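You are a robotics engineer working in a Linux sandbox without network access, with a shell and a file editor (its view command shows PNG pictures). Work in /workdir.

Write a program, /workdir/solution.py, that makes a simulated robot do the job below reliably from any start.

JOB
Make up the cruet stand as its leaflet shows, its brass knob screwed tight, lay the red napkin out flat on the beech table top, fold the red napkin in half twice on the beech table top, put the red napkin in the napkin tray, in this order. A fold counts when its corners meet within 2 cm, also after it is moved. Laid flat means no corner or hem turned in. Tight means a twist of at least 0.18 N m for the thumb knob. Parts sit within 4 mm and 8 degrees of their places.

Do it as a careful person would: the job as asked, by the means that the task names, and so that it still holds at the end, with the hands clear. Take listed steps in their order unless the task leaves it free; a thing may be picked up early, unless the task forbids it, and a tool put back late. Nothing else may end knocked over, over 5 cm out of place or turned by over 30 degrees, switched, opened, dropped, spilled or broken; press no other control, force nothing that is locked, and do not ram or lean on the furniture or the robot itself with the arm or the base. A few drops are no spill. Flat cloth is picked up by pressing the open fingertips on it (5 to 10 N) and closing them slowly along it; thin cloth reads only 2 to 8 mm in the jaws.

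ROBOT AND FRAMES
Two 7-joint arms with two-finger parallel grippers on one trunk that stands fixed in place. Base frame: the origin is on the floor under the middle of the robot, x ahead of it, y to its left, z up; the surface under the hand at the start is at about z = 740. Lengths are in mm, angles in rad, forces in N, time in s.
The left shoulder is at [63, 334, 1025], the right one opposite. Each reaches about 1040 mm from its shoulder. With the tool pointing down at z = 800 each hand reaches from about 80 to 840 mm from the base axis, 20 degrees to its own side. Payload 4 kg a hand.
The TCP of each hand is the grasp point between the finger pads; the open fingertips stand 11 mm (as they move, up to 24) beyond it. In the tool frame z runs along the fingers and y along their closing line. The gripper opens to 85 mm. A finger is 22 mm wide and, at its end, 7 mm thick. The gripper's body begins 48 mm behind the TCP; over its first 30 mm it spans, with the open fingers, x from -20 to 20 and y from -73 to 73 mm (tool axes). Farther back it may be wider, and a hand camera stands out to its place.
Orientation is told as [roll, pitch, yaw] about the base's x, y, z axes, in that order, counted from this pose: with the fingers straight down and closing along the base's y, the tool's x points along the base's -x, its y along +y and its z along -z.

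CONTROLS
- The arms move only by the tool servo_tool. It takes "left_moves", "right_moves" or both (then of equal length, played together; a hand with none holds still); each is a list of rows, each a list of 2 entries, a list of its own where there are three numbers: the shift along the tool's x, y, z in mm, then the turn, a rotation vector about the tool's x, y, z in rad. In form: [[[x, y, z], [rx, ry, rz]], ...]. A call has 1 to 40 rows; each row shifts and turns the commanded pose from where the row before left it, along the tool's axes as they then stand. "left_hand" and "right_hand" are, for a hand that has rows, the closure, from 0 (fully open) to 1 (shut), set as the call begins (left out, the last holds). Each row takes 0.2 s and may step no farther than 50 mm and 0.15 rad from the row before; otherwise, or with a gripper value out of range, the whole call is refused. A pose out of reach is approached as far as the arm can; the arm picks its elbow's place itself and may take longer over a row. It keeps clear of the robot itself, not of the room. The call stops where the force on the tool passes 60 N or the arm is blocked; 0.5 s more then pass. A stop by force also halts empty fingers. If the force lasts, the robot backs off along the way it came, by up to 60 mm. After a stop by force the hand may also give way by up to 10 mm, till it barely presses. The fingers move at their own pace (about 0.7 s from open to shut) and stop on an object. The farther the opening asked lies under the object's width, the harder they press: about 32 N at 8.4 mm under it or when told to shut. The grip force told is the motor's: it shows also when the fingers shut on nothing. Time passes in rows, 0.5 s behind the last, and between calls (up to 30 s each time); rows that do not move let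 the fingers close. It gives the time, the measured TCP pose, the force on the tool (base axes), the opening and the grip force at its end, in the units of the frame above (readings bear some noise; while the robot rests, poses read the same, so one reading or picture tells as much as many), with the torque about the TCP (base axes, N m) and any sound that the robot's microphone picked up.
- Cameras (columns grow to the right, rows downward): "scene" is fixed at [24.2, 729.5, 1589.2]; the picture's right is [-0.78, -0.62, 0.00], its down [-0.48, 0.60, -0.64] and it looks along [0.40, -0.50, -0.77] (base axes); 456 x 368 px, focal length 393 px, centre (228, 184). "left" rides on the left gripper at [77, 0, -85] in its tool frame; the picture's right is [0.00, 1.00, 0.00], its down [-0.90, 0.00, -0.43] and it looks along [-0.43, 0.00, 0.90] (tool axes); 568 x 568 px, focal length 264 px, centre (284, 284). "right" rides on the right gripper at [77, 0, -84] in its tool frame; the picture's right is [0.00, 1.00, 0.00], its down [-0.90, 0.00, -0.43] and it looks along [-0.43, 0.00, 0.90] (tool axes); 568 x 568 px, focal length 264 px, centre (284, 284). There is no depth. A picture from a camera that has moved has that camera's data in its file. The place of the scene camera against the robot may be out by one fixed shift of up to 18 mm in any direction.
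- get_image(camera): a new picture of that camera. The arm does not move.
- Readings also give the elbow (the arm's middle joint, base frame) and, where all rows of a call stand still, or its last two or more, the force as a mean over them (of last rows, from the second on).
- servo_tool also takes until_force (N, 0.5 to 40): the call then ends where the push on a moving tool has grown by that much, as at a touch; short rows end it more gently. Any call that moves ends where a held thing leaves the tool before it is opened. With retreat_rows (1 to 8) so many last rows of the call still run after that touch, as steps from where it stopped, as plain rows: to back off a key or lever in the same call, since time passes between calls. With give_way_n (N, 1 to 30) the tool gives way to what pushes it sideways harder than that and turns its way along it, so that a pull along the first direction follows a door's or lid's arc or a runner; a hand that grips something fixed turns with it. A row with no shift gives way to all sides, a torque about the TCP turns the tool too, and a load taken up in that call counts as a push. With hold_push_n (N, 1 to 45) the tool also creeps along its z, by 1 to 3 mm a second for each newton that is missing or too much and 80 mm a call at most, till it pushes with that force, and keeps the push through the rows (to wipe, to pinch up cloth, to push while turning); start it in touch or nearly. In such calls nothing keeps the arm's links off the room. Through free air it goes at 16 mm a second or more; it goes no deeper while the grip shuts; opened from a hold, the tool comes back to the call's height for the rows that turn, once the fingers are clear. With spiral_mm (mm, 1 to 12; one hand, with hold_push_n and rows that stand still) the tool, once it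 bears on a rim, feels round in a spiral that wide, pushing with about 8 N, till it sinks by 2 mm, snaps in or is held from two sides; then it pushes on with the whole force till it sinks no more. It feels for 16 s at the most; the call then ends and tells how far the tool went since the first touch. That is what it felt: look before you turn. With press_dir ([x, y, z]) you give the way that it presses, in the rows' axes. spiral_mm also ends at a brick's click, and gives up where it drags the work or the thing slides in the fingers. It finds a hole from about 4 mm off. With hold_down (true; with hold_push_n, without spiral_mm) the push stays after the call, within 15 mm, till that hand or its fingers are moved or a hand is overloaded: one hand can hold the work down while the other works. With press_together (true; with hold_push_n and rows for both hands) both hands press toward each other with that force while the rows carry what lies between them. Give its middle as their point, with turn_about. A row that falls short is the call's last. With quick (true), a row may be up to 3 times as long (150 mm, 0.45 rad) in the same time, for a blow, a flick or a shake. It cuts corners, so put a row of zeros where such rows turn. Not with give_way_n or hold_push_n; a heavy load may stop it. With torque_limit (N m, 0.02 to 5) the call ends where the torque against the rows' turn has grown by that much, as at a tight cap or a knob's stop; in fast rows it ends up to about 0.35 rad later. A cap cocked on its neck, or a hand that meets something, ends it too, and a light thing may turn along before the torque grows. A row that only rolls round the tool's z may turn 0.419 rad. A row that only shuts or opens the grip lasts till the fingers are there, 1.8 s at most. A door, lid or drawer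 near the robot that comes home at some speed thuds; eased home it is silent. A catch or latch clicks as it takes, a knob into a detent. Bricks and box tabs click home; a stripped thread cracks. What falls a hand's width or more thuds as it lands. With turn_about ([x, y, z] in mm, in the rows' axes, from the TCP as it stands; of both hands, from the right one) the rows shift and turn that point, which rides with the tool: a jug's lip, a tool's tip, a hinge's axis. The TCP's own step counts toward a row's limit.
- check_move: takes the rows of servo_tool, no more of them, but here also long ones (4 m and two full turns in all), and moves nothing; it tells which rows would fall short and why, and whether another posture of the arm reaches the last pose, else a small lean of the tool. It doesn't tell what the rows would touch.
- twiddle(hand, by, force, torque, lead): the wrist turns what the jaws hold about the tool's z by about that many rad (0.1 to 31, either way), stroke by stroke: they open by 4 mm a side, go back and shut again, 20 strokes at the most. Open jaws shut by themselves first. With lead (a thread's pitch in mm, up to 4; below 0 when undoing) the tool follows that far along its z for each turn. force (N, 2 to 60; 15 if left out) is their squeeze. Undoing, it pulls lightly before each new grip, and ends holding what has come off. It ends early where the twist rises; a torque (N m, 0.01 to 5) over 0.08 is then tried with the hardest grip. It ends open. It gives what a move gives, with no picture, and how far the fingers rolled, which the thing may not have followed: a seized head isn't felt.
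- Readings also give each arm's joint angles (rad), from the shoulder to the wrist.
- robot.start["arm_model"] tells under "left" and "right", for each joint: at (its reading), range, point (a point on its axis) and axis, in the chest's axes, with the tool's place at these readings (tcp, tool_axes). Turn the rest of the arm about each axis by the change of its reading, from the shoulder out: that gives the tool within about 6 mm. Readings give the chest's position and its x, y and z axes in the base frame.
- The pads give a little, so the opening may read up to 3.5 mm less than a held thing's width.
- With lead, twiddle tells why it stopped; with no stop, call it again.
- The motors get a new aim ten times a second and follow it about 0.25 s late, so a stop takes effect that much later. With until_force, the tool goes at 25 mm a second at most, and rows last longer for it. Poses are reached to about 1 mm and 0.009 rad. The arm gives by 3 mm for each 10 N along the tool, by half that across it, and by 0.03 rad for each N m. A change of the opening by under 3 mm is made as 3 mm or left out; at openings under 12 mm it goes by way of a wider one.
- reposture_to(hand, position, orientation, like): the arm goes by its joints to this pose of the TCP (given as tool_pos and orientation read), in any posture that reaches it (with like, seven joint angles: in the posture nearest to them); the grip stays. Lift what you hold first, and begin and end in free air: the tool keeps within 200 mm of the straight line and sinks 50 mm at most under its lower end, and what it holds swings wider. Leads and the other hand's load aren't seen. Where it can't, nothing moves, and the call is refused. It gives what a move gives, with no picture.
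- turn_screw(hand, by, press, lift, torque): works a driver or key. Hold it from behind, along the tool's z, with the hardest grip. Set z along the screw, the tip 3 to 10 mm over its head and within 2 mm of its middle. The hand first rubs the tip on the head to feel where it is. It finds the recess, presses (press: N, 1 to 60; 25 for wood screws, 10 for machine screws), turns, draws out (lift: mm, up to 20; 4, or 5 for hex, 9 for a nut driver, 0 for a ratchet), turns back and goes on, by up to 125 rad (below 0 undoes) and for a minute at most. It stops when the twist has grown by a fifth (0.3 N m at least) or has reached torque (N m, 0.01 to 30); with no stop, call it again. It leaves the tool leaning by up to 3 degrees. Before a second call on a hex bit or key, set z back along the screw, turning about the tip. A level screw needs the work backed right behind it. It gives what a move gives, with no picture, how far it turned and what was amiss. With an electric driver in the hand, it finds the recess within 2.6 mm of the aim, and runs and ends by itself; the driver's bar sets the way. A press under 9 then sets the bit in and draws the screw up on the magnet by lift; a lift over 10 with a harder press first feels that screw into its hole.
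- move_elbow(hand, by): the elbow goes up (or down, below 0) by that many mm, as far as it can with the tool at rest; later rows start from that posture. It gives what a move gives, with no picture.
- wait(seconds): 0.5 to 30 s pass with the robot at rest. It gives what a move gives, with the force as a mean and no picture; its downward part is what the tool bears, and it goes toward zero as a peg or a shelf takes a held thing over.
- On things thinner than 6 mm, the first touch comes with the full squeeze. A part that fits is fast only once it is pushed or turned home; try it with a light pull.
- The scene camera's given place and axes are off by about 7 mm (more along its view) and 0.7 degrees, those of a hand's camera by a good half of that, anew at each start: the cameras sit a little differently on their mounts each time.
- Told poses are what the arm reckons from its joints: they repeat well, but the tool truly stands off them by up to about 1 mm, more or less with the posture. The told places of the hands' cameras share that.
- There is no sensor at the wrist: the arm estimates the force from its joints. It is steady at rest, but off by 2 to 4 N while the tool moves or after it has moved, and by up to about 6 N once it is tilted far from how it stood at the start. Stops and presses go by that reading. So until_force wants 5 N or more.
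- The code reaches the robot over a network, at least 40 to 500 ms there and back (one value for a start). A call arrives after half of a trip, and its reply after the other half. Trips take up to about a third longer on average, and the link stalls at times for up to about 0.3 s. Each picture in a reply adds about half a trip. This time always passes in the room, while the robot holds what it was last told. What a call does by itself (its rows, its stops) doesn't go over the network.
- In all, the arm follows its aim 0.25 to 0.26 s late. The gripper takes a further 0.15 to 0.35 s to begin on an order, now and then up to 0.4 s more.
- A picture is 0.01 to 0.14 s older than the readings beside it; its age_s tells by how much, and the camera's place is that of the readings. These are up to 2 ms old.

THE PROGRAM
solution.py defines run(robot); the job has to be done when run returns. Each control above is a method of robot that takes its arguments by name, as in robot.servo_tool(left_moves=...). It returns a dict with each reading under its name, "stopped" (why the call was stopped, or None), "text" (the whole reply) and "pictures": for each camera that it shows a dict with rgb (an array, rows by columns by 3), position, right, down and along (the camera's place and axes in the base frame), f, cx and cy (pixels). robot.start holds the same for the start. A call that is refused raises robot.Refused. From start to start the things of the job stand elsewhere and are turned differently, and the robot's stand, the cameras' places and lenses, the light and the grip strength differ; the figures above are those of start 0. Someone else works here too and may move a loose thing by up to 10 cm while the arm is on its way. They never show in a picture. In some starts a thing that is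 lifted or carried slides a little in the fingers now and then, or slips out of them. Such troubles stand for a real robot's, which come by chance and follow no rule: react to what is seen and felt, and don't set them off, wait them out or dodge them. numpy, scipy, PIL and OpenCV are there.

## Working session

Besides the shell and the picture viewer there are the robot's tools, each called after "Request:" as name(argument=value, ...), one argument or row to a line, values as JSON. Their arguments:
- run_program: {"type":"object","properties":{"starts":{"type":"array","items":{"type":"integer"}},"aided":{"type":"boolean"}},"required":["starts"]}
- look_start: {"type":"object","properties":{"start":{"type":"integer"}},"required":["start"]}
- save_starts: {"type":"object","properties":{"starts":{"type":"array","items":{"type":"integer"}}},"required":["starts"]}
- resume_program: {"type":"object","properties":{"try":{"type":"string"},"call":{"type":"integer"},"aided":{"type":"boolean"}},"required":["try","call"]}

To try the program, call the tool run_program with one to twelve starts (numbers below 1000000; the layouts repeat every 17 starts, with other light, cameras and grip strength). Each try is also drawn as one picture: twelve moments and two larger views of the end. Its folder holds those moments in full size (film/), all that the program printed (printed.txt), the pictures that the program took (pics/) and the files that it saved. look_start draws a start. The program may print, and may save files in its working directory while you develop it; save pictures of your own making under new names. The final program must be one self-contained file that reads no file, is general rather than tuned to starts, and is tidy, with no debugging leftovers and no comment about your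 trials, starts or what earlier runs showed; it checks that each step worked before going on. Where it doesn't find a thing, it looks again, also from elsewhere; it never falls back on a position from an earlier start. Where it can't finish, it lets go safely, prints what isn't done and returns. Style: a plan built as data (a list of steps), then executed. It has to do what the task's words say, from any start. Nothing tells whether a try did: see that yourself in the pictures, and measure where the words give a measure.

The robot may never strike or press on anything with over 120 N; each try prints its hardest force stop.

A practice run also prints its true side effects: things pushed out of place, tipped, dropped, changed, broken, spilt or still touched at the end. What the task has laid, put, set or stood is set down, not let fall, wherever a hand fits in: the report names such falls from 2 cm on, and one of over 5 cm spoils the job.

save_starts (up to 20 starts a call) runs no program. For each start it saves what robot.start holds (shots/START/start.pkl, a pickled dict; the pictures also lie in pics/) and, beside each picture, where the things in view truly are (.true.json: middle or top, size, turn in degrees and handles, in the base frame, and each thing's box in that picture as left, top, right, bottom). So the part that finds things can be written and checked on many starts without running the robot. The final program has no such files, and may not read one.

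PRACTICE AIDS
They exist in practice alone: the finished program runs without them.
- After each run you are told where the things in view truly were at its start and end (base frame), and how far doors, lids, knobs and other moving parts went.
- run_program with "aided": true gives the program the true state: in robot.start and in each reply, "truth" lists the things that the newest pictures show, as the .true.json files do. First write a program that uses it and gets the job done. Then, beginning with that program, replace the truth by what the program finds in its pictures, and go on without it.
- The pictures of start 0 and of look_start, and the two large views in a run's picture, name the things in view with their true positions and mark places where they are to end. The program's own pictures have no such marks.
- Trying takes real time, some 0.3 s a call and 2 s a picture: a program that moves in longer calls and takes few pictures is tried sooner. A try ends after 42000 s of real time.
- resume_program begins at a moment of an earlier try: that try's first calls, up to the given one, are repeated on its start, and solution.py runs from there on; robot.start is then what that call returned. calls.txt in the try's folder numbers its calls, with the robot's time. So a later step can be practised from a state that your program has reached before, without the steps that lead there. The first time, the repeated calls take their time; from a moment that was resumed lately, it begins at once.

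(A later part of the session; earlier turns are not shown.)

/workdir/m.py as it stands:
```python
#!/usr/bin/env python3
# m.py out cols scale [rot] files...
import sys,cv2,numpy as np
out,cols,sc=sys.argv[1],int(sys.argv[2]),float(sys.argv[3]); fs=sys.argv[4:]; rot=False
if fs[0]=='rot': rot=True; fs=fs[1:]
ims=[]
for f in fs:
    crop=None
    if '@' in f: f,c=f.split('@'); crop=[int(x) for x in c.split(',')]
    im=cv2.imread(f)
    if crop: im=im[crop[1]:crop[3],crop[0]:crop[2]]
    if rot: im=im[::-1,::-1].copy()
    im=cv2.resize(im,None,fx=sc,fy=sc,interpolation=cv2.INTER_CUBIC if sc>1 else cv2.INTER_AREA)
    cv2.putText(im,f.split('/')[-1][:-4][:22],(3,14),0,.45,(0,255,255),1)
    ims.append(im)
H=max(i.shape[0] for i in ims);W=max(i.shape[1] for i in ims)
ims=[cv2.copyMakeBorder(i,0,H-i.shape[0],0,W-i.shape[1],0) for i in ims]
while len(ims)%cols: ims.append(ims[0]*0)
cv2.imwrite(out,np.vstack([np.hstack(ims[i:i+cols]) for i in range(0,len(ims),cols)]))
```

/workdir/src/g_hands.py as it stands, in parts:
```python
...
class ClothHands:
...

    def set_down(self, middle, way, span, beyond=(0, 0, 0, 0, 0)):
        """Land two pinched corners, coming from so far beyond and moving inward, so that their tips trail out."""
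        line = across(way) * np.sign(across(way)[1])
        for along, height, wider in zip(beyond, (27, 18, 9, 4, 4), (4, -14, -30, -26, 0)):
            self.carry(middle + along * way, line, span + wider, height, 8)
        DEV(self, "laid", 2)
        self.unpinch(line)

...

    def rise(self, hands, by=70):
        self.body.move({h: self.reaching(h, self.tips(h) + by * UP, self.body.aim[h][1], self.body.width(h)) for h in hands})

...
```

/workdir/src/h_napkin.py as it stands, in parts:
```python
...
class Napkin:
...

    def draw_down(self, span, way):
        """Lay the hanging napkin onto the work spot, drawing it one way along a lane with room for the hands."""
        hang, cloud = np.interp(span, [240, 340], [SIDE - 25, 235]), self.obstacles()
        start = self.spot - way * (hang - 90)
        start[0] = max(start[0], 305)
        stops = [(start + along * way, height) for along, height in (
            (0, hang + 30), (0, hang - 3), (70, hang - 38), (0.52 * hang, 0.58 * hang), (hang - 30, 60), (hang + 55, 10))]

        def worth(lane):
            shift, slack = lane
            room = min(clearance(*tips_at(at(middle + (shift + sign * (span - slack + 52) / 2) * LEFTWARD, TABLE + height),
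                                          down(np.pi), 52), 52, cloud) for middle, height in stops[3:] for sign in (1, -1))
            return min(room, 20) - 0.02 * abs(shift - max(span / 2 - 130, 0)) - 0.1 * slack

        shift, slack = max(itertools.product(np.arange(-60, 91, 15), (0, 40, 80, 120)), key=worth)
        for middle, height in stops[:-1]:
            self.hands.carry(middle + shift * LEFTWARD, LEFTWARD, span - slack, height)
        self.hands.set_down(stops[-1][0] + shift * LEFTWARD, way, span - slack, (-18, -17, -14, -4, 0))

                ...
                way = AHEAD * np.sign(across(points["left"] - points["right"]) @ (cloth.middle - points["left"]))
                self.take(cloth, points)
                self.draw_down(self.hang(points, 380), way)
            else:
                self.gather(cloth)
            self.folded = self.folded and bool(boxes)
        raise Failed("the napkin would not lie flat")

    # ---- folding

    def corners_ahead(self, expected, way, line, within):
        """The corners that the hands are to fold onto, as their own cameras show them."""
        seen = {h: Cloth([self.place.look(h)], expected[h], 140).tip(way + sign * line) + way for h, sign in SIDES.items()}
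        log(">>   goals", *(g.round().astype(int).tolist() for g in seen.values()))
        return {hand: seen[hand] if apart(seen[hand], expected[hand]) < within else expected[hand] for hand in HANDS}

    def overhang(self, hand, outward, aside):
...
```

View /workdir/v/a.png

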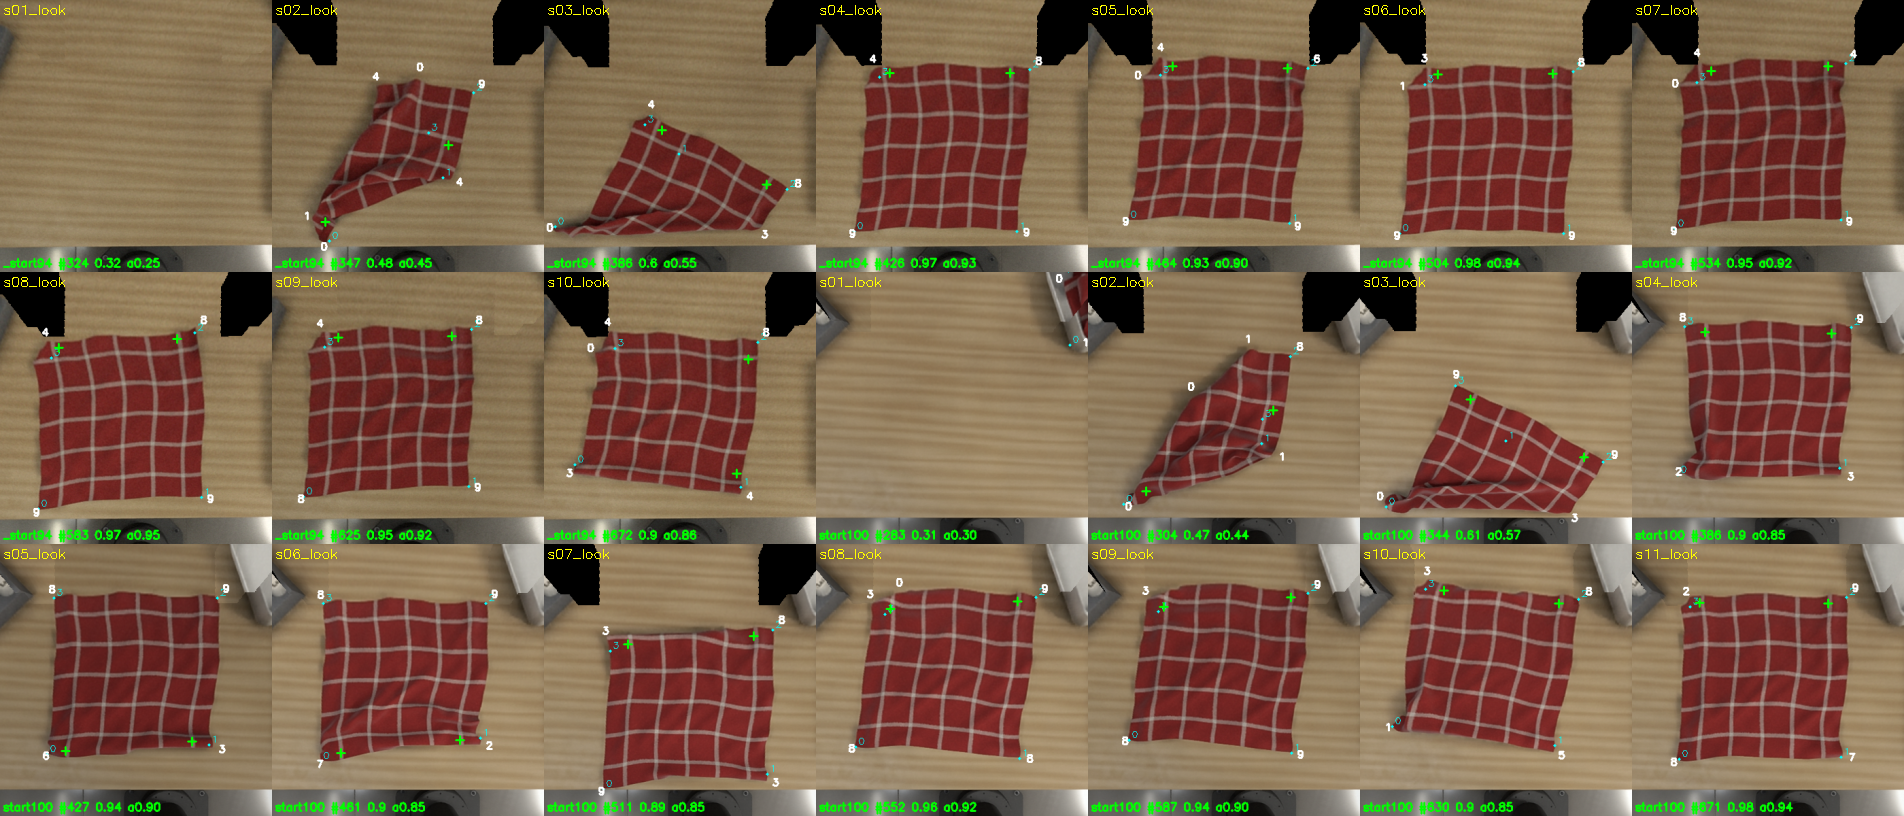

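```bash
cd /workdir && python3 - <<'E'
s=open('src_158/h_napkin.py').read()
print(s[s.index('    def draw_down'):s.index('    # ---- folding')])
s=open('src_158/g_hands.py').read()
print(s[s.index('    def set_down'):s.index('    def rise')])
E
for d in runs/158_*; do echo -n "$(basename $d): "; grep -E '^>> look|== flat' $d/log.txt | head -24| sed -e 's/>> look call [0-9]*//; s/ t [0-9.]* open//; s/ area.*//;  s/>> == flat.*/ FLAT/' | tr -d '\n'; echo; done; python3 m.py v/a.png 7 0.68 $(ls runs/169_start101/s*look.png | tail -9) $(ls runs/169_start102/s*look.png | tail -10) $(ls runs/169_start92/s*look.png | head -9 | tail -6) $(ls runs/169_start91/s*look.png | head -6 | tail -3)
```

```text
    def draw_down(self, span, way):
        """Lay the hanging napkin onto the work spot, drawing it one way along a lane with room for the hands."""
        hang, cloud = np.interp(span, [240, 340], [SIDE - 25, 235]), self.obstacles()
        start = self.spot - way * (hang - 90)
        start[0] = max(start[0], 305)
        stops = [(start + along * way, height) for along, height in (
            (0, hang + 30), (25, hang - 25), (0.46 * hang, 0.58 * hang), (hang - 30, 60), (hang + 55, 10))]

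        def worth(lane):
            shift, slack = lane
            room = min(clearance(*tips_at(at(middle + (shift + sign * (span - slack + 52) / 2) * LEFTWARD, TABLE + height),
                                          down(np.pi), 52), 52, cloud) for middle, height in stops[2:] for sign in (1, -1))
            return min(room, 20) - 0.02 * abs(shift - max(span / 2 - 130, 0)) - 0.1 * slack

        shift, slack = max(itertools.product(np.arange(-60, 91, 15), (0, 40, 80, 120)), key=worth)
        for middle, height in stops[:-1]:
            self.hands.carry(middle + shift * LEFTWARD, LEFTWARD, span - slack, height)
        self.hands.set_down(stops[-1][0] + shift * LEFTWARD, way, span - slack, (-18, -17, -14, -4, 0))

    def smooth(self, cloth, ways):
        """Stroke out the corners that lie in these directions, where there is room for it."""
        for way in ways:
            point = cloth.tip(way) - 56 * way
            hand = "left" if point[1] > self.spot[1] else "right"
            axes = self.hands.level_axes(hand, point + 34 * way, way)
            if clearance(*tips_at(point + 34 * way, axes, 68), 68, self.obstacles()) > 6:
                self.place.park("right" if hand == "left" else "left")
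                self.hands.stroke(hand, point, way, axes)


    def lay_flat(self):
        """Hang the napkin up and lay it down till it is spread, turning it over if a corner stays tucked under."""
        stroked = False
        for _ in range(14):
            before, cloth = self.cloth, self.look()
            self.stalls = self.stalls + 1 if before and abs(cloth.area - before.area) < 0.06 * SIDE ** 2 else 0
            spread, holds = cloth.area / SIDE ** 2, self.holds(cloth)
            flaws = cloth.flaws(np.interp(self.stalls, [6, 14], [0.65, 0.5])) if spread > 0.88 else []
            points = holds[self.stalls // (4 if flaws else 2) % len(holds)] if holds else None
            DEV(self, "look", 1, cloth, points)
            log(">>   flaws", len(flaws), stroked, [round(p.likeness * 100) for p in cloth.peaks()])
            if spread > 0.915 and not flaws:
                return
            boxes = [box for box in (self.basket, self.tray) if np.mean(box.outside_by(cloth.outline) < 10) > 0.6]
            if boxes:
                self.draw_out(boxes[0])
            elif flaws and not stroked:
                self.smooth(cloth, flaws)
            elif spread < 0.28 and (self.folded or self.stalls % 3 == 2):
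                self.peel(cloth)
            elif points:
                way = AHEAD * np.sign(across(points["left"] - points["right"]) @ (cloth.middle - points["left"]))
                self.take(cloth, points)
                self.draw_down(self.hang(points, 380), -way if flaws else way)
            else:
                self.gather(cloth)
            stroked, self.folded = bool(flaws) and not stroked, self.folded and bool(boxes)
        raise Failed("the napkin would not lie flat")


    def set_down(self, middle, way, span, beyond):
        """Land two pinched corners, coming from so far beyond and moving inward, so that their tips trail out;
        then press them on the table and open outward, which draws their ridges flat."""
        line = across(way) * np.sign(across(way)[1])
        for along, height, wider in zip(beyond, (27, 18, 9, 4, 4), (4, -14, -30, -26, 0)):
            self.carry(middle + along * way, line, span + wider, height, 8)
        DEV(self, "laid", 2)
        poses, self.holding = dict(self.body.aim), ()
        self.bear([({h: (p + SIDES[h] * opening / 2 * line, r) for h, (p, r) in poses.items()}, opening)
                   for opening in (0, 18, 36, 52)], 6)
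        DEV(self, "unpinched", 2)
        self.rise(poses)

    def stroke(self, hand, point, outward, axes):
        """Pin the cloth at a point with one finger and smooth it outward with the other."""
        stances = [stance({hand: at(point, TABLE + 9)}, outward, {hand: axes}, 0, w, tilt=0.025) for w in (4, 26, 48, 68)]
        self.hover(*stances[0])
        self.descend(*stances[0])
        self.bear(stances, 5)
        self.rise([hand])


158_start78:  0.32 0.41 0.65 0.88 0.96 FLAT 0.26 0.27 0.34 0.48 0.84
158_start80:  0.32 0.48 0.86 0.95 0.95 0.86 0.95 0.98 FLAT 0.23 0.26 0.32 0.35
158_start81:  0.32 0.36 0.55 0.98 0.98 0.8 1.0 FLAT 0.49 0.39 0.96
158_start82:  0.32 0.51 0.87 0.98 FLAT 0.98 0.98 FLAT 0.97 0.98 0.82 0.99 FLAT 0.38 0.43 0.82 0.87
158_start83:  0.31 0.44 0.54 0.88 0.96 FLAT 0.48 0.94 0.6 0.96 FLAT 0.49 0.51
158_start84:  0.31 0.42 0.57 0.96 FLAT 0.27 0.46 0.52 0.47 0.81 0.96 0.98 0.84
158_start85:  0.32 0.58 0.59 0.96 FLAT 0.25 0.18 0.23 0.24 0.26 0.35 0.53
158_start86:  0.33 0.35 0.47 0.91 0.94 0.83 0.98 0.98 0.87 0.98 0.6 0.59 0.98 0.97 FLAT 0.27 0.17
158_start87:  0.32 0.41 0.54 0.97 0.98 0.86 0.92 0.93 0.84 0.99 0.99 0.83 0.97 0.99 FLAT 0.28 0.82
158_start88:  0.32 0.51 0.62 0.89 0.93 0.93 0.82 1.0 FLAT 0.26 0.34
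158_start89:  0.32 0.42 0.6 0.53 0.55 0.9 0.96 0.97 0.77 0.87 0.96 0.97 0.83 0.88
158_start90:  0.32 0.61 0.71 0.98 FLAT 0.51 0.98 FLAT 0.26 0.23 0.23 0.26 0.34 0.45
```

View /workdir/v/a.png

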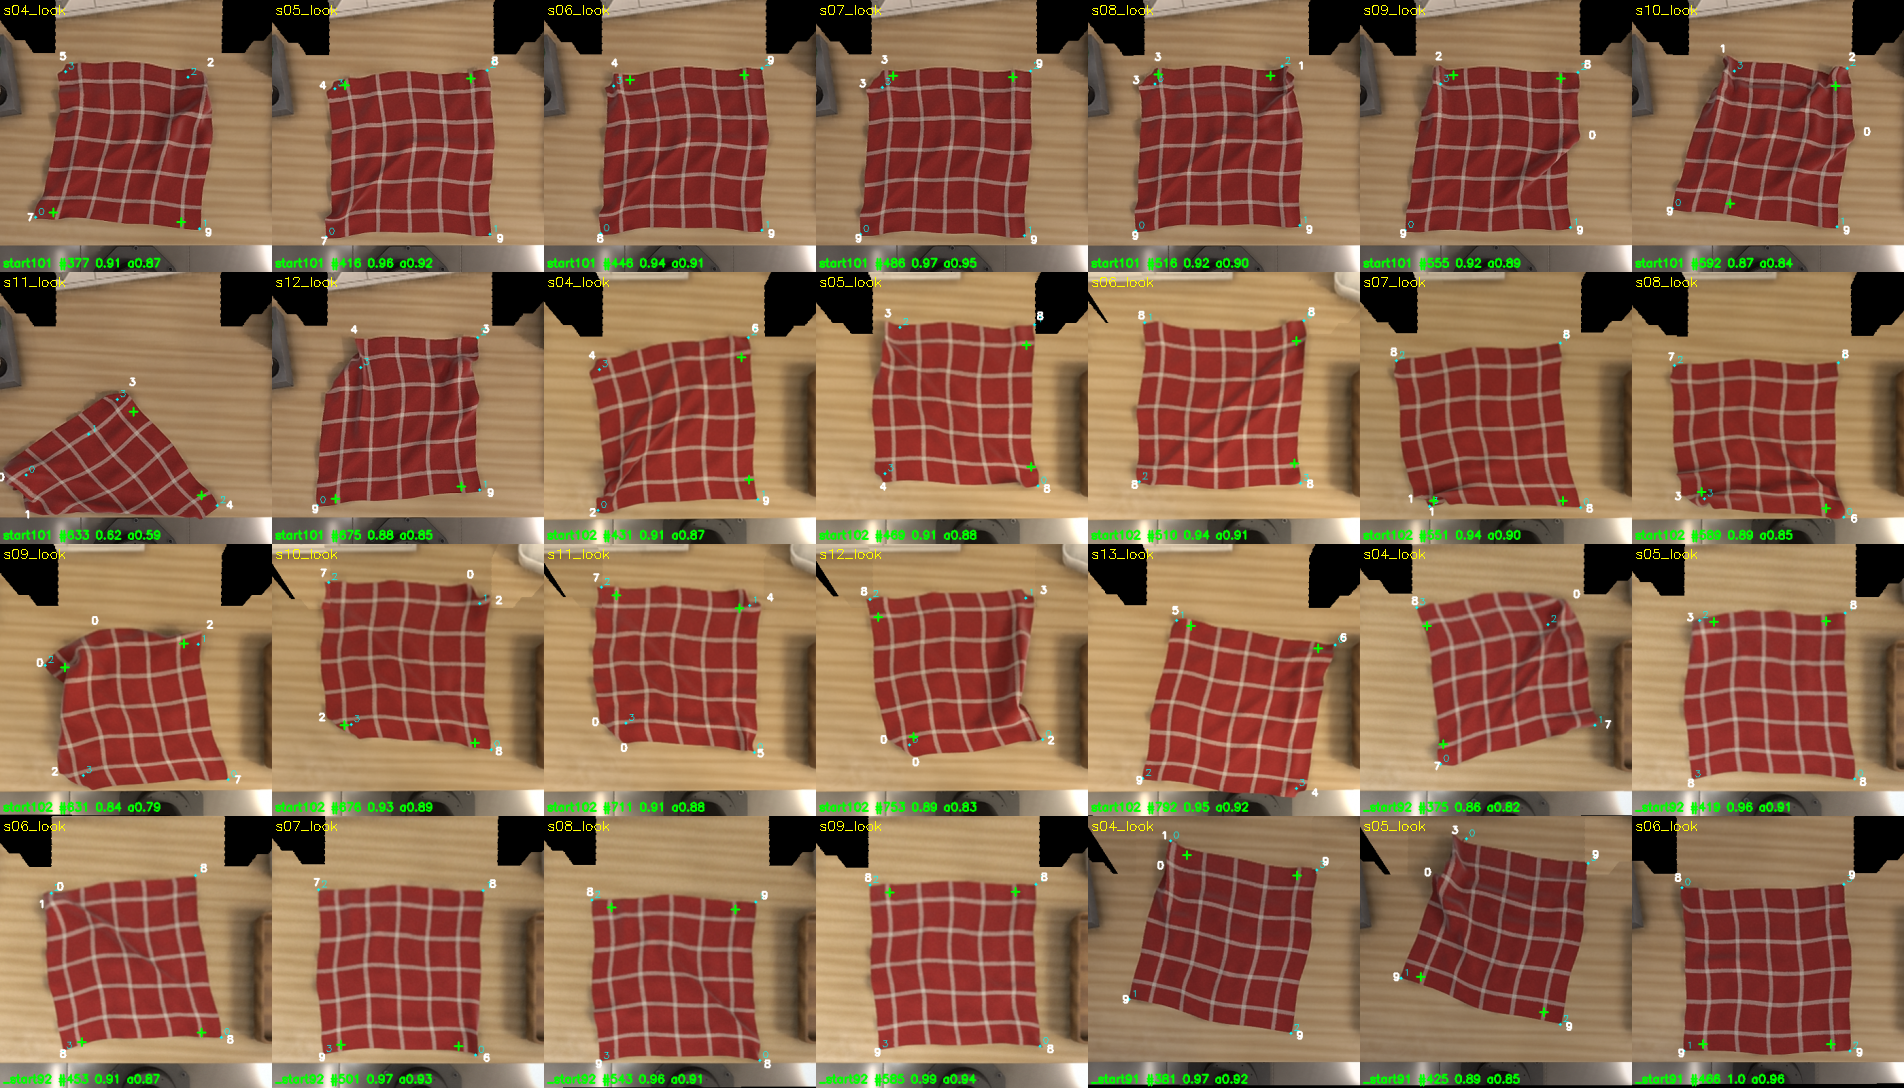

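```bash
cd /workdir; for s in 94 101; do echo "--- $s"; grep -E '^>> look|taut|laid|pinched' runs/169_start$s/log.txt | sed -n 7,18p | sed 's/, /,/g' | cut -c1-190; done
```

```text
--- 94
>> look call 386 t 1037.9 open 0.6 area 0.549 [[387,269,746],[525,32,742],[458,-175,741],[582,97,741]]
>>   pinched  #399 [[384,269,749],[525,31,740],[472,-150,741],[569,70,740]] tips [([567,57,742],2.2),([469,-130,743],2.2)]
>>   taut213  #404 [[525,214,809],[515,-83,808],[541,-83,1053],[531,126,1055]] tips [([533,137,1075],2.2),([529,-75,1070],2.2)]
>>   laid     #415 [[379,218,742],[376,-95,741],[686,-87,741],[673,135,741]] tips [([675,133,744],2.2),([675,-72,745],2.2)]
>>   unpinched #420 [[378,217,742],[378,-94,741],[686,-120,741],[671,169,741]] tips [([675,160,742],52.6),([674,-99,743],51.8)]
>> look call 426 t 1116.5 open 0.97 area 0.93 [[378,217,742],[378,-94,741],[687,-119,741],[672,168,741]]
>>   pinched  #446 [[390,219,742],[378,-93,741],[689,-100,740],[676,141,751]] tips [([674,141,742],2.5),([680,-83,743],2.2)]
>>   laid     #453 [[403,214,743],[393,-95,741],[688,-84,740],[682,136,754]] tips [([680,135,745],2.5),([679,-68,744],2.2)]
>>   unpinched #458 [[400,214,742],[393,-96,741],[686,-135,740],[673,154,743]] tips [([681,164,742],52.9),([679,-95,743],51.8)]
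>> look call 464 t 1187.8 open 0.93 area 0.9 [[400,214,742],[393,-96,741],[690,-131,741],[677,152,744]]
>>   pinched  #477 [[402,213,741],[393,-96,741],[693,-105,740],[676,124,741]] tips [([691,122,743],2.2),([689,-90,743],2.2)]
>>   taut213  #482 [[514,214,805],[509,-94,808],[537,-83,1058],[515,140,1066]] tips [([530,137,1074],2.2),([531,-75,1075],2.2)]
--- 101
>> look call 338 t 856.5 open 0.6 area 0.566 [[411,197,741],[547,-42,741],[511,-186,741],[631,44,741]]
>>   pinched  #349 [[423,193,741],[546,-44,742],[524,-181,741],[616,11,741]] tips [([605,0,743],2.0),([526,-161,746],2.0)]
>>   taut178  #354 [[567,177,843],[559,-110,803],[562,-98,1019],[580,98,1057]] tips [([576,87,1075],2.0),([570,-92,1068],2.0)]
>>   laid     #365 [[452,188,745],[429,-127,741],[706,-80,741],[722,95,741]] tips [([718,81,746],2.0),([721,-89,744],2.0)]
>>   unpinched #370 [[450,187,745],[428,-127,741],[718,-105,743],[723,130,740]] tips [([718,107,742],51.9),([720,-118,741],51.9)]
>> look call 377 t 933.3 open 0.91 area 0.874 [[450,187,745],[428,-127,741],[718,-105,745],[728,129,741]]
>>   pinched  #388 [[445,156,740],[431,-97,741],[714,-102,743],[729,130,741]] tips [([461,144,742],2.0),([444,-83,742],2.0)]
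>>   taut228  #393 [[561,120,1063],[563,-128,1060],[585,-142,811],[596,130,827]] tips [([576,109,1073],2.0),([575,-119,1074],2.0)]
>>   laid     #404 [[420,120,743],[418,-131,741],[731,-157,741],[696,135,741]] tips [([429,105,745],2.0),([430,-115,744],2.0)]
>>   unpinched #409 [[422,159,740],[417,-162,741],[730,-156,741],[696,135,741]] tips [([430,131,742],51.9),([430,-142,741],51.9)]
>> look call 416 t 1010.6 open 0.96 area 0.92 [[412,152,742],[417,-162,742],[730,-156,741],[696,135,741]]
>>   pinched  #428 [[411,151,742],[417,-162,742],[729,-131,740],[697,110,740]] tips [([705,111,742],2.4),([715,-119,741],2.0)]
```

```bash
cd /workdir && for s in 91 92 95 98 99; do echo "--- $s"; sed -n '/>> strip/,/RESULT3/p' runs/169_start$s/log.txt | grep -E '^>> (strip|packet|stowed)|^>>   (bite|scooped|lifted|behind|pull|down|brushed|ironed|clasped|drag)' | head -18| sed 's/, /,/g; s/>>  *//; s/ t [0-9.]* open//; s/order//' | cut -c1-170; done; python3 - <<'E'
import glob,cv2,numpy as np
ims=[]
for s in (91,92,95,98,99):
  fs=[f for f in sorted(glob.glob(f'/workdir/runs/169_start{s}/s[0-9]*.png')) if any(k in f for k in ('lifted','down','brushed','ironed','packet'))][:6]
  for f in fs:
    im=cv2.imread(f)
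    im=cv2.resize(im[170:450,144:424] if im.shape[0]==568 else im,(300,300),interpolation=cv2.INTER_CUBIC)
    im=np.clip(im.astype(np.float32)**0.85*2.6,0,255).astype(np.uint8)
    cv2.putText(im,str(s)+f.split('/')[-1][3:-4],(3,14),0,.5,(0,0,0),1); ims.append(im)
c=6
cv2.imwrite('/workdir/v/a.png',np.vstack([np.hstack(ims[i:i+c]) for i in range(0,len(ims),c)]))
E
```

```text
--- 91
strip call 552 0.52 area 0.491 01 [528,203,741] [5,-10,0] 32 [558,-106,741] [-9,-18,0]
pull 0.0 245.35260038489963
bite 52
bite 44
scooped  #572 10 [534,189,741] [-4,9,1] 23 [540,-76,747] [7,8,15] tips [([512,-69,749],2.8),([422,-88,749],2.3)]
lifted   #574 10 [534,190,741] [-4,9,1] 23 [542,-66,784] [5,4,14] tips [([512,-63,785],2.8),([419,-73,785],2.3)]
behind 0.0
down     #584  0123 [530,199,741] [[4,-9,0],[-2,-67,17],[3,-62,31]] SPREAD 69 67 tips [([498,136,759],2.8),([405,126,758],2.3)]
brushed  #588  1032 [534,191,741] [[-6,14,1],[-3,-34,17],[-10,-44,28]] SPREAD 64 58 tips [([494,176,788],40.0),([402,166,788],40.5)]
ironed   #597  1023 [535,204,741] [[-7,18,2],[-17,0,2],[-13,-25,7]] SPREAD 43 43 tips [([497,148,745],62.1),([405,139,744],62.8)]
ironed   #607  1302 [530,209,741] [[-9,-24,1],[-9,19,2],[-15,2,3]] SPREAD 43 43 tips [([518,156,745],62.1),([426,148,744],62.3)]
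packet call 615 0.27 area 0.239  0123 [520,228,741] [[9,-18,0],[-8,-16,1],[0,-42,8]] SPREAD 42 42
clasped  #638  0123 [514,241,741] [[9,-18,0],[-6,-37,4],[-3,-58,4]] SPREAD 58 58 tips [([401,420,1068],85.1),([485,81,742],2.1)]
drag     #641  0123 [528,-61,741] [[6,-17,0],[-12,-39,3],[-13,-63,9]] SPREAD 64 64 tips [([401,420,1068],85.1),([476,-205,795],2.1)]
drag     #643  1023 [537,-182,741] [[-6,18,1],[-17,-23,3],[-19,-43,19]] SPREAD 64 62 tips [([401,420,1068],85.1),([477,-315,795],2.1)]
drag     #645  2310 [521,-280,751] [[-1,-29,5],[18,21,12],[15,25,27]] SPREAD 60 56 tips [([401,420,1068],85.1),([477,-385,784],2.1)]
drag     #647  1230 [540,-267,746] [[-19,-27,3],[-20,-57,8],[-3,8,9]] SPREAD 67 67 tips [([401,420,1068],85.1),([478,-417,757],2.1)]
stowed call 653 0.29 area 0.263  1023 [539,-275,746] [[-4,12,2],[-18,-29,3],[-19,-56,11]] SPREAD 70 69
--- 92
strip call 644 0.51 area 0.469 32 [533,214,741] [-1,12,0] 01 [549,-103,741] [0,18,2]
pull 0.0 174.3159962250535
bite 55
bite 55
scooped  #665 32 [529,210,741] [-1,12,0] 01 [546,-54,753] [0,8,8] tips [([511,-38,748],2.4),([413,-41,749],1.9)]
lifted   #667 32 [529,210,741] [-1,12,0] 01 [547,-49,791] [0,10,8] tips [([512,-33,786],2.4),([413,-25,786],1.9)]
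behind 0.0
down     #677 32 [531,202,741] [2,11,0] 01 [532,139,764] [0,10,7] tips [([496,155,757],2.4),([399,162,759],1.9)]
brushed  #681  3201 [532,202,741] [[2,12,0],[1,-61,4],[3,11,15]] SPREAD 73 73 tips [([499,194,787],40.5),([402,201,788],40.0)]
ironed   #690  3210 [530,207,740] [[2,12,1],[3,22,17],[3,-2,31]] SPREAD 33 24 tips [([497,168,744],62.4),([401,175,743],63.7)]
ironed   #700  3210 [529,209,740] [[2,12,1],[1,32,3],[12,20,10]] SPREAD 32 32 tips [([520,172,743],62.1),([423,178,744],62.9)]
packet call 708 0.26 area 0.23  3210 [528,211,741] [[1,13,0],[0,32,5],[12,22,11]] SPREAD 32 32
clasped  #728  3201 [535,208,740] [[4,12,2],[21,10,9],[5,28,12]] SPREAD 30 28 tips [([399,419,1067],85.3),([451,115,742],2.7)]
drag     #731  3210 [571,-11,741] [[-1,11,1],[-3,17,11],[21,2,11]] SPREAD 28 28 tips [([399,419,1067],85.3),([525,-115,796],2.7)]
drag     #733  1230 [580,-101,741] [[2,-5,0],[2,-17,0],[23,-13,6]] SPREAD 27 26 tips [([399,419,1066],85.3),([525,-225,795],2.7)]
drag     #735  3201 [581,-181,746] [[-2,10,0],[21,-6,10],[-4,11,12]] SPREAD 30 30 tips [([399,419,1067],85.3),([526,-295,784],2.7)]
drag     #737  3201 [581,-198,746] [[-2,10,0],[21,-6,10],[-4,11,12]] SPREAD 30 30 tips [([399,419,1067],85.3),([527,-327,757],2.7)]
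stowed call 742 0.26 area 0.242  3201 [581,-209,746] [[-2,10,0],[21,-6,9],[-4,11,11]] SPREAD 30 30
--- 95
strip call 581 0.49 area 0.45 03 [562,189,741] [-5,4,2] 12 [518,-126,743] [1,8,1]
pull 0.0 250.4022383239526
bite 44
bite 42
scooped  #599 03 [562,188,741] [-5,5,2] 12 [509,-92,746] [27,15,28] tips [([484,-75,746],2.4),([388,-78,746],2.0)]
lifted   #601 03 [562,188,741] [-5,5,2] 12 [510,-84,787] [27,15,26] tips [([484,-68,786],2.4),([387,-66,786],2.0)]
behind 0.0
down     #611 03 [561,193,741] [-5,5,2] 12 [547,118,761] [24,18,23] tips [([517,134,759],2.4),([421,143,758],2.0)]
brushed  #615  0231 [561,194,741] [[16,-29,2],[-6,5,3],[-6,-34,17]] SPREAD 41 40 tips [([521,174,788],40.5),([424,182,787],40.0)]
ironed   #624  0231 [563,195,741] [[15,-30,0],[-7,6,3],[-4,-29,10]] SPREAD 42 42 tips [([519,146,743],61.6),([422,156,742],60.3)]
ironed   #634  0231 [562,200,740] [[15,-32,1],[-8,5,4],[-5,-32,11]] SPREAD 43 43 tips [([541,151,743],61.2),([445,158,743],62.4)]
packet call 642 0.28 area 0.251  0231 [562,199,741] [[14,-30,0],[-9,6,3],[-6,-30,9]] SPREAD 42 42
clasped  #669  0231 [562,200,741] [[15,-31,0],[-8,6,3],[-1,-40,7]] SPREAD 46 46 tips [([400,422,1069],85.3),([489,61,742],2.4)]
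drag     #672  0213 [528,-82,741] [[21,-39,0],[7,-48,4],[-5,-2,4]] SPREAD 48 48 tips [([400,422,1069],85.3),([472,-215,795],2.4)]
drag     #674  0321 [535,-184,741] [[-7,-5,1],[17,-40,9],[5,-45,24]] SPREAD 51 45 tips [([400,422,1069],85.3),([471,-324,795],2.4)]
drag     #676  2130 [551,-296,746] [[-13,-10,6],[-27,33,13],[-20,37,17]] SPREAD 48 47 tips [([400,422,1069],85.3),([471,-394,785],2.4)]
drag     #678  0231 [534,-271,746] [[18,-45,0],[-8,-9,3],[6,-56,7]] SPREAD 56 56 tips [([400,422,1069],85.3),([471,-428,756],2.4)]
stowed call 683 0.29 area 0.256  0231 [531,-284,746] [[19,-44,0],[-8,-9,3],[7,-53,5]] SPREAD 53 53
--- 98
strip call 530 0.5 area 0.472 10 [525,372,741] [4,6,1] 23 [548,56,741] [4,10,1]
pull 20.0 266.92540686528054
bite 41
bite 43
scooped  #545 10 [526,371,741] [5,5,2] 23 [537,106,741] [3,-6,20] tips [([504,99,750],2.1),([416,86,747],2.1)]
lifted   #547 10 [526,371,741] [5,5,2] 23 [537,110,775] [1,3,19] tips [([502,110,781],2.1),([413,96,786],2.1)]
behind 0.0
pulled   #550 10 [523,350,741] [5,5,2] 23 [537,135,869] [1,6,18] tips [([503,136,875],2.1),([412,124,876],2.1)]
down     #559  1023 [523,352,741] [[5,6,3],[-4,-67,14],[2,-56,29]] SPREAD 74 73 tips [([489,297,758],2.1),([398,296,759],2.1)]
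brushed  #563  1302 [521,357,741] [[0,-10,2],[6,6,3],[-3,-44,4]] SPREAD 50 50 tips [([490,336,788],39.9),([397,336,787],39.9)]
ironed   #572  1302 [518,362,741] [[-2,-9,2],[5,7,3],[1,-41,4]] SPREAD 48 48 tips [([489,307,743],62.4),([398,309,742],61.5)]
ironed   #582  1032 [511,371,740] [[5,9,2],[0,-8,2],[5,-35,3]] SPREAD 44 44 tips [([511,314,743],60.1),([420,314,743],60.1)]
packet call 594 0.27 area 0.234  1302 [511,372,741] [[1,-9,2],[4,8,3],[4,-36,3]] SPREAD 44 44
clasped  #616  1023 [511,374,741] [[4,8,3],[6,-40,3],[2,-15,3]] SPREAD 48 48 tips [([400,421,1070],85.3),([458,228,741],2.3)]
drag     #619  1203 [585,67,741] [[4,-49,2],[4,8,4],[1,-25,5]] SPREAD 57 57 tips [([401,421,1070],85.3),([526,-63,797],2.3)]
drag     #621  1032 [594,-35,741] [[5,8,3],[-2,-25,7],[0,-45,18]] SPREAD 55 53 tips [([401,421,1070],85.3),([526,-173,796],2.3)]
drag     #623  2310 [595,-158,748] [[-2,22,2],[2,49,4],[6,49,16]] SPREAD 51 49 tips [([401,421,1070],85.3),([526,-242,787],2.3)]
drag     #625  1203 [596,-123,746] [[-2,-52,2],[4,5,3],[-4,-30,3]] SPREAD 57 57 tips [([401,421,1070],85.3),([525,-275,759],2.3)]
--- 99
strip call 637 0.5 area 0.464 32 [546,173,741] [3,6,1] 01 [543,-144,742] [3,11,1]
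pull 0.0 237.31374651097983
bite 49
bite 48
scooped  #652 32 [545,167,741] [3,6,1] 01 [534,-118,744] [-16,29,26] tips [([506,-85,748],2.0),([413,-83,749],7.1)]
lifted   #654 [[499,-147,745],[519,-82,807],[548,173,742],[545,167,741]] tips [([507,-80,785],2.0),([415,-67,786],7.1)]
behind 0.0
down     #664 [[438,14,781],[522,115,781],[548,173,742],[545,167,741]] tips [([509,116,759],2.0),([416,123,759],7.1)]
brushed  #668 [[435,36,772],[527,157,764],[549,181,742],[546,172,741]] tips [([512,156,788],40.1),([418,164,788],40.5)]
ironed   #677 [[425,86,752],[538,197,741],[536,199,741],[534,189,741]] tips [([510,128,744],62.6),([417,136,744],61.2)]
ironed   #687 [[429,91,748],[546,202,741],[538,202,741],[537,192,741]] tips [([532,134,743],62.6),([440,141,744],63.2)]
packet call 695 0.26 area 0.245 [[430,92,748],[545,201,741],[537,203,741],[536,193,741]]
```

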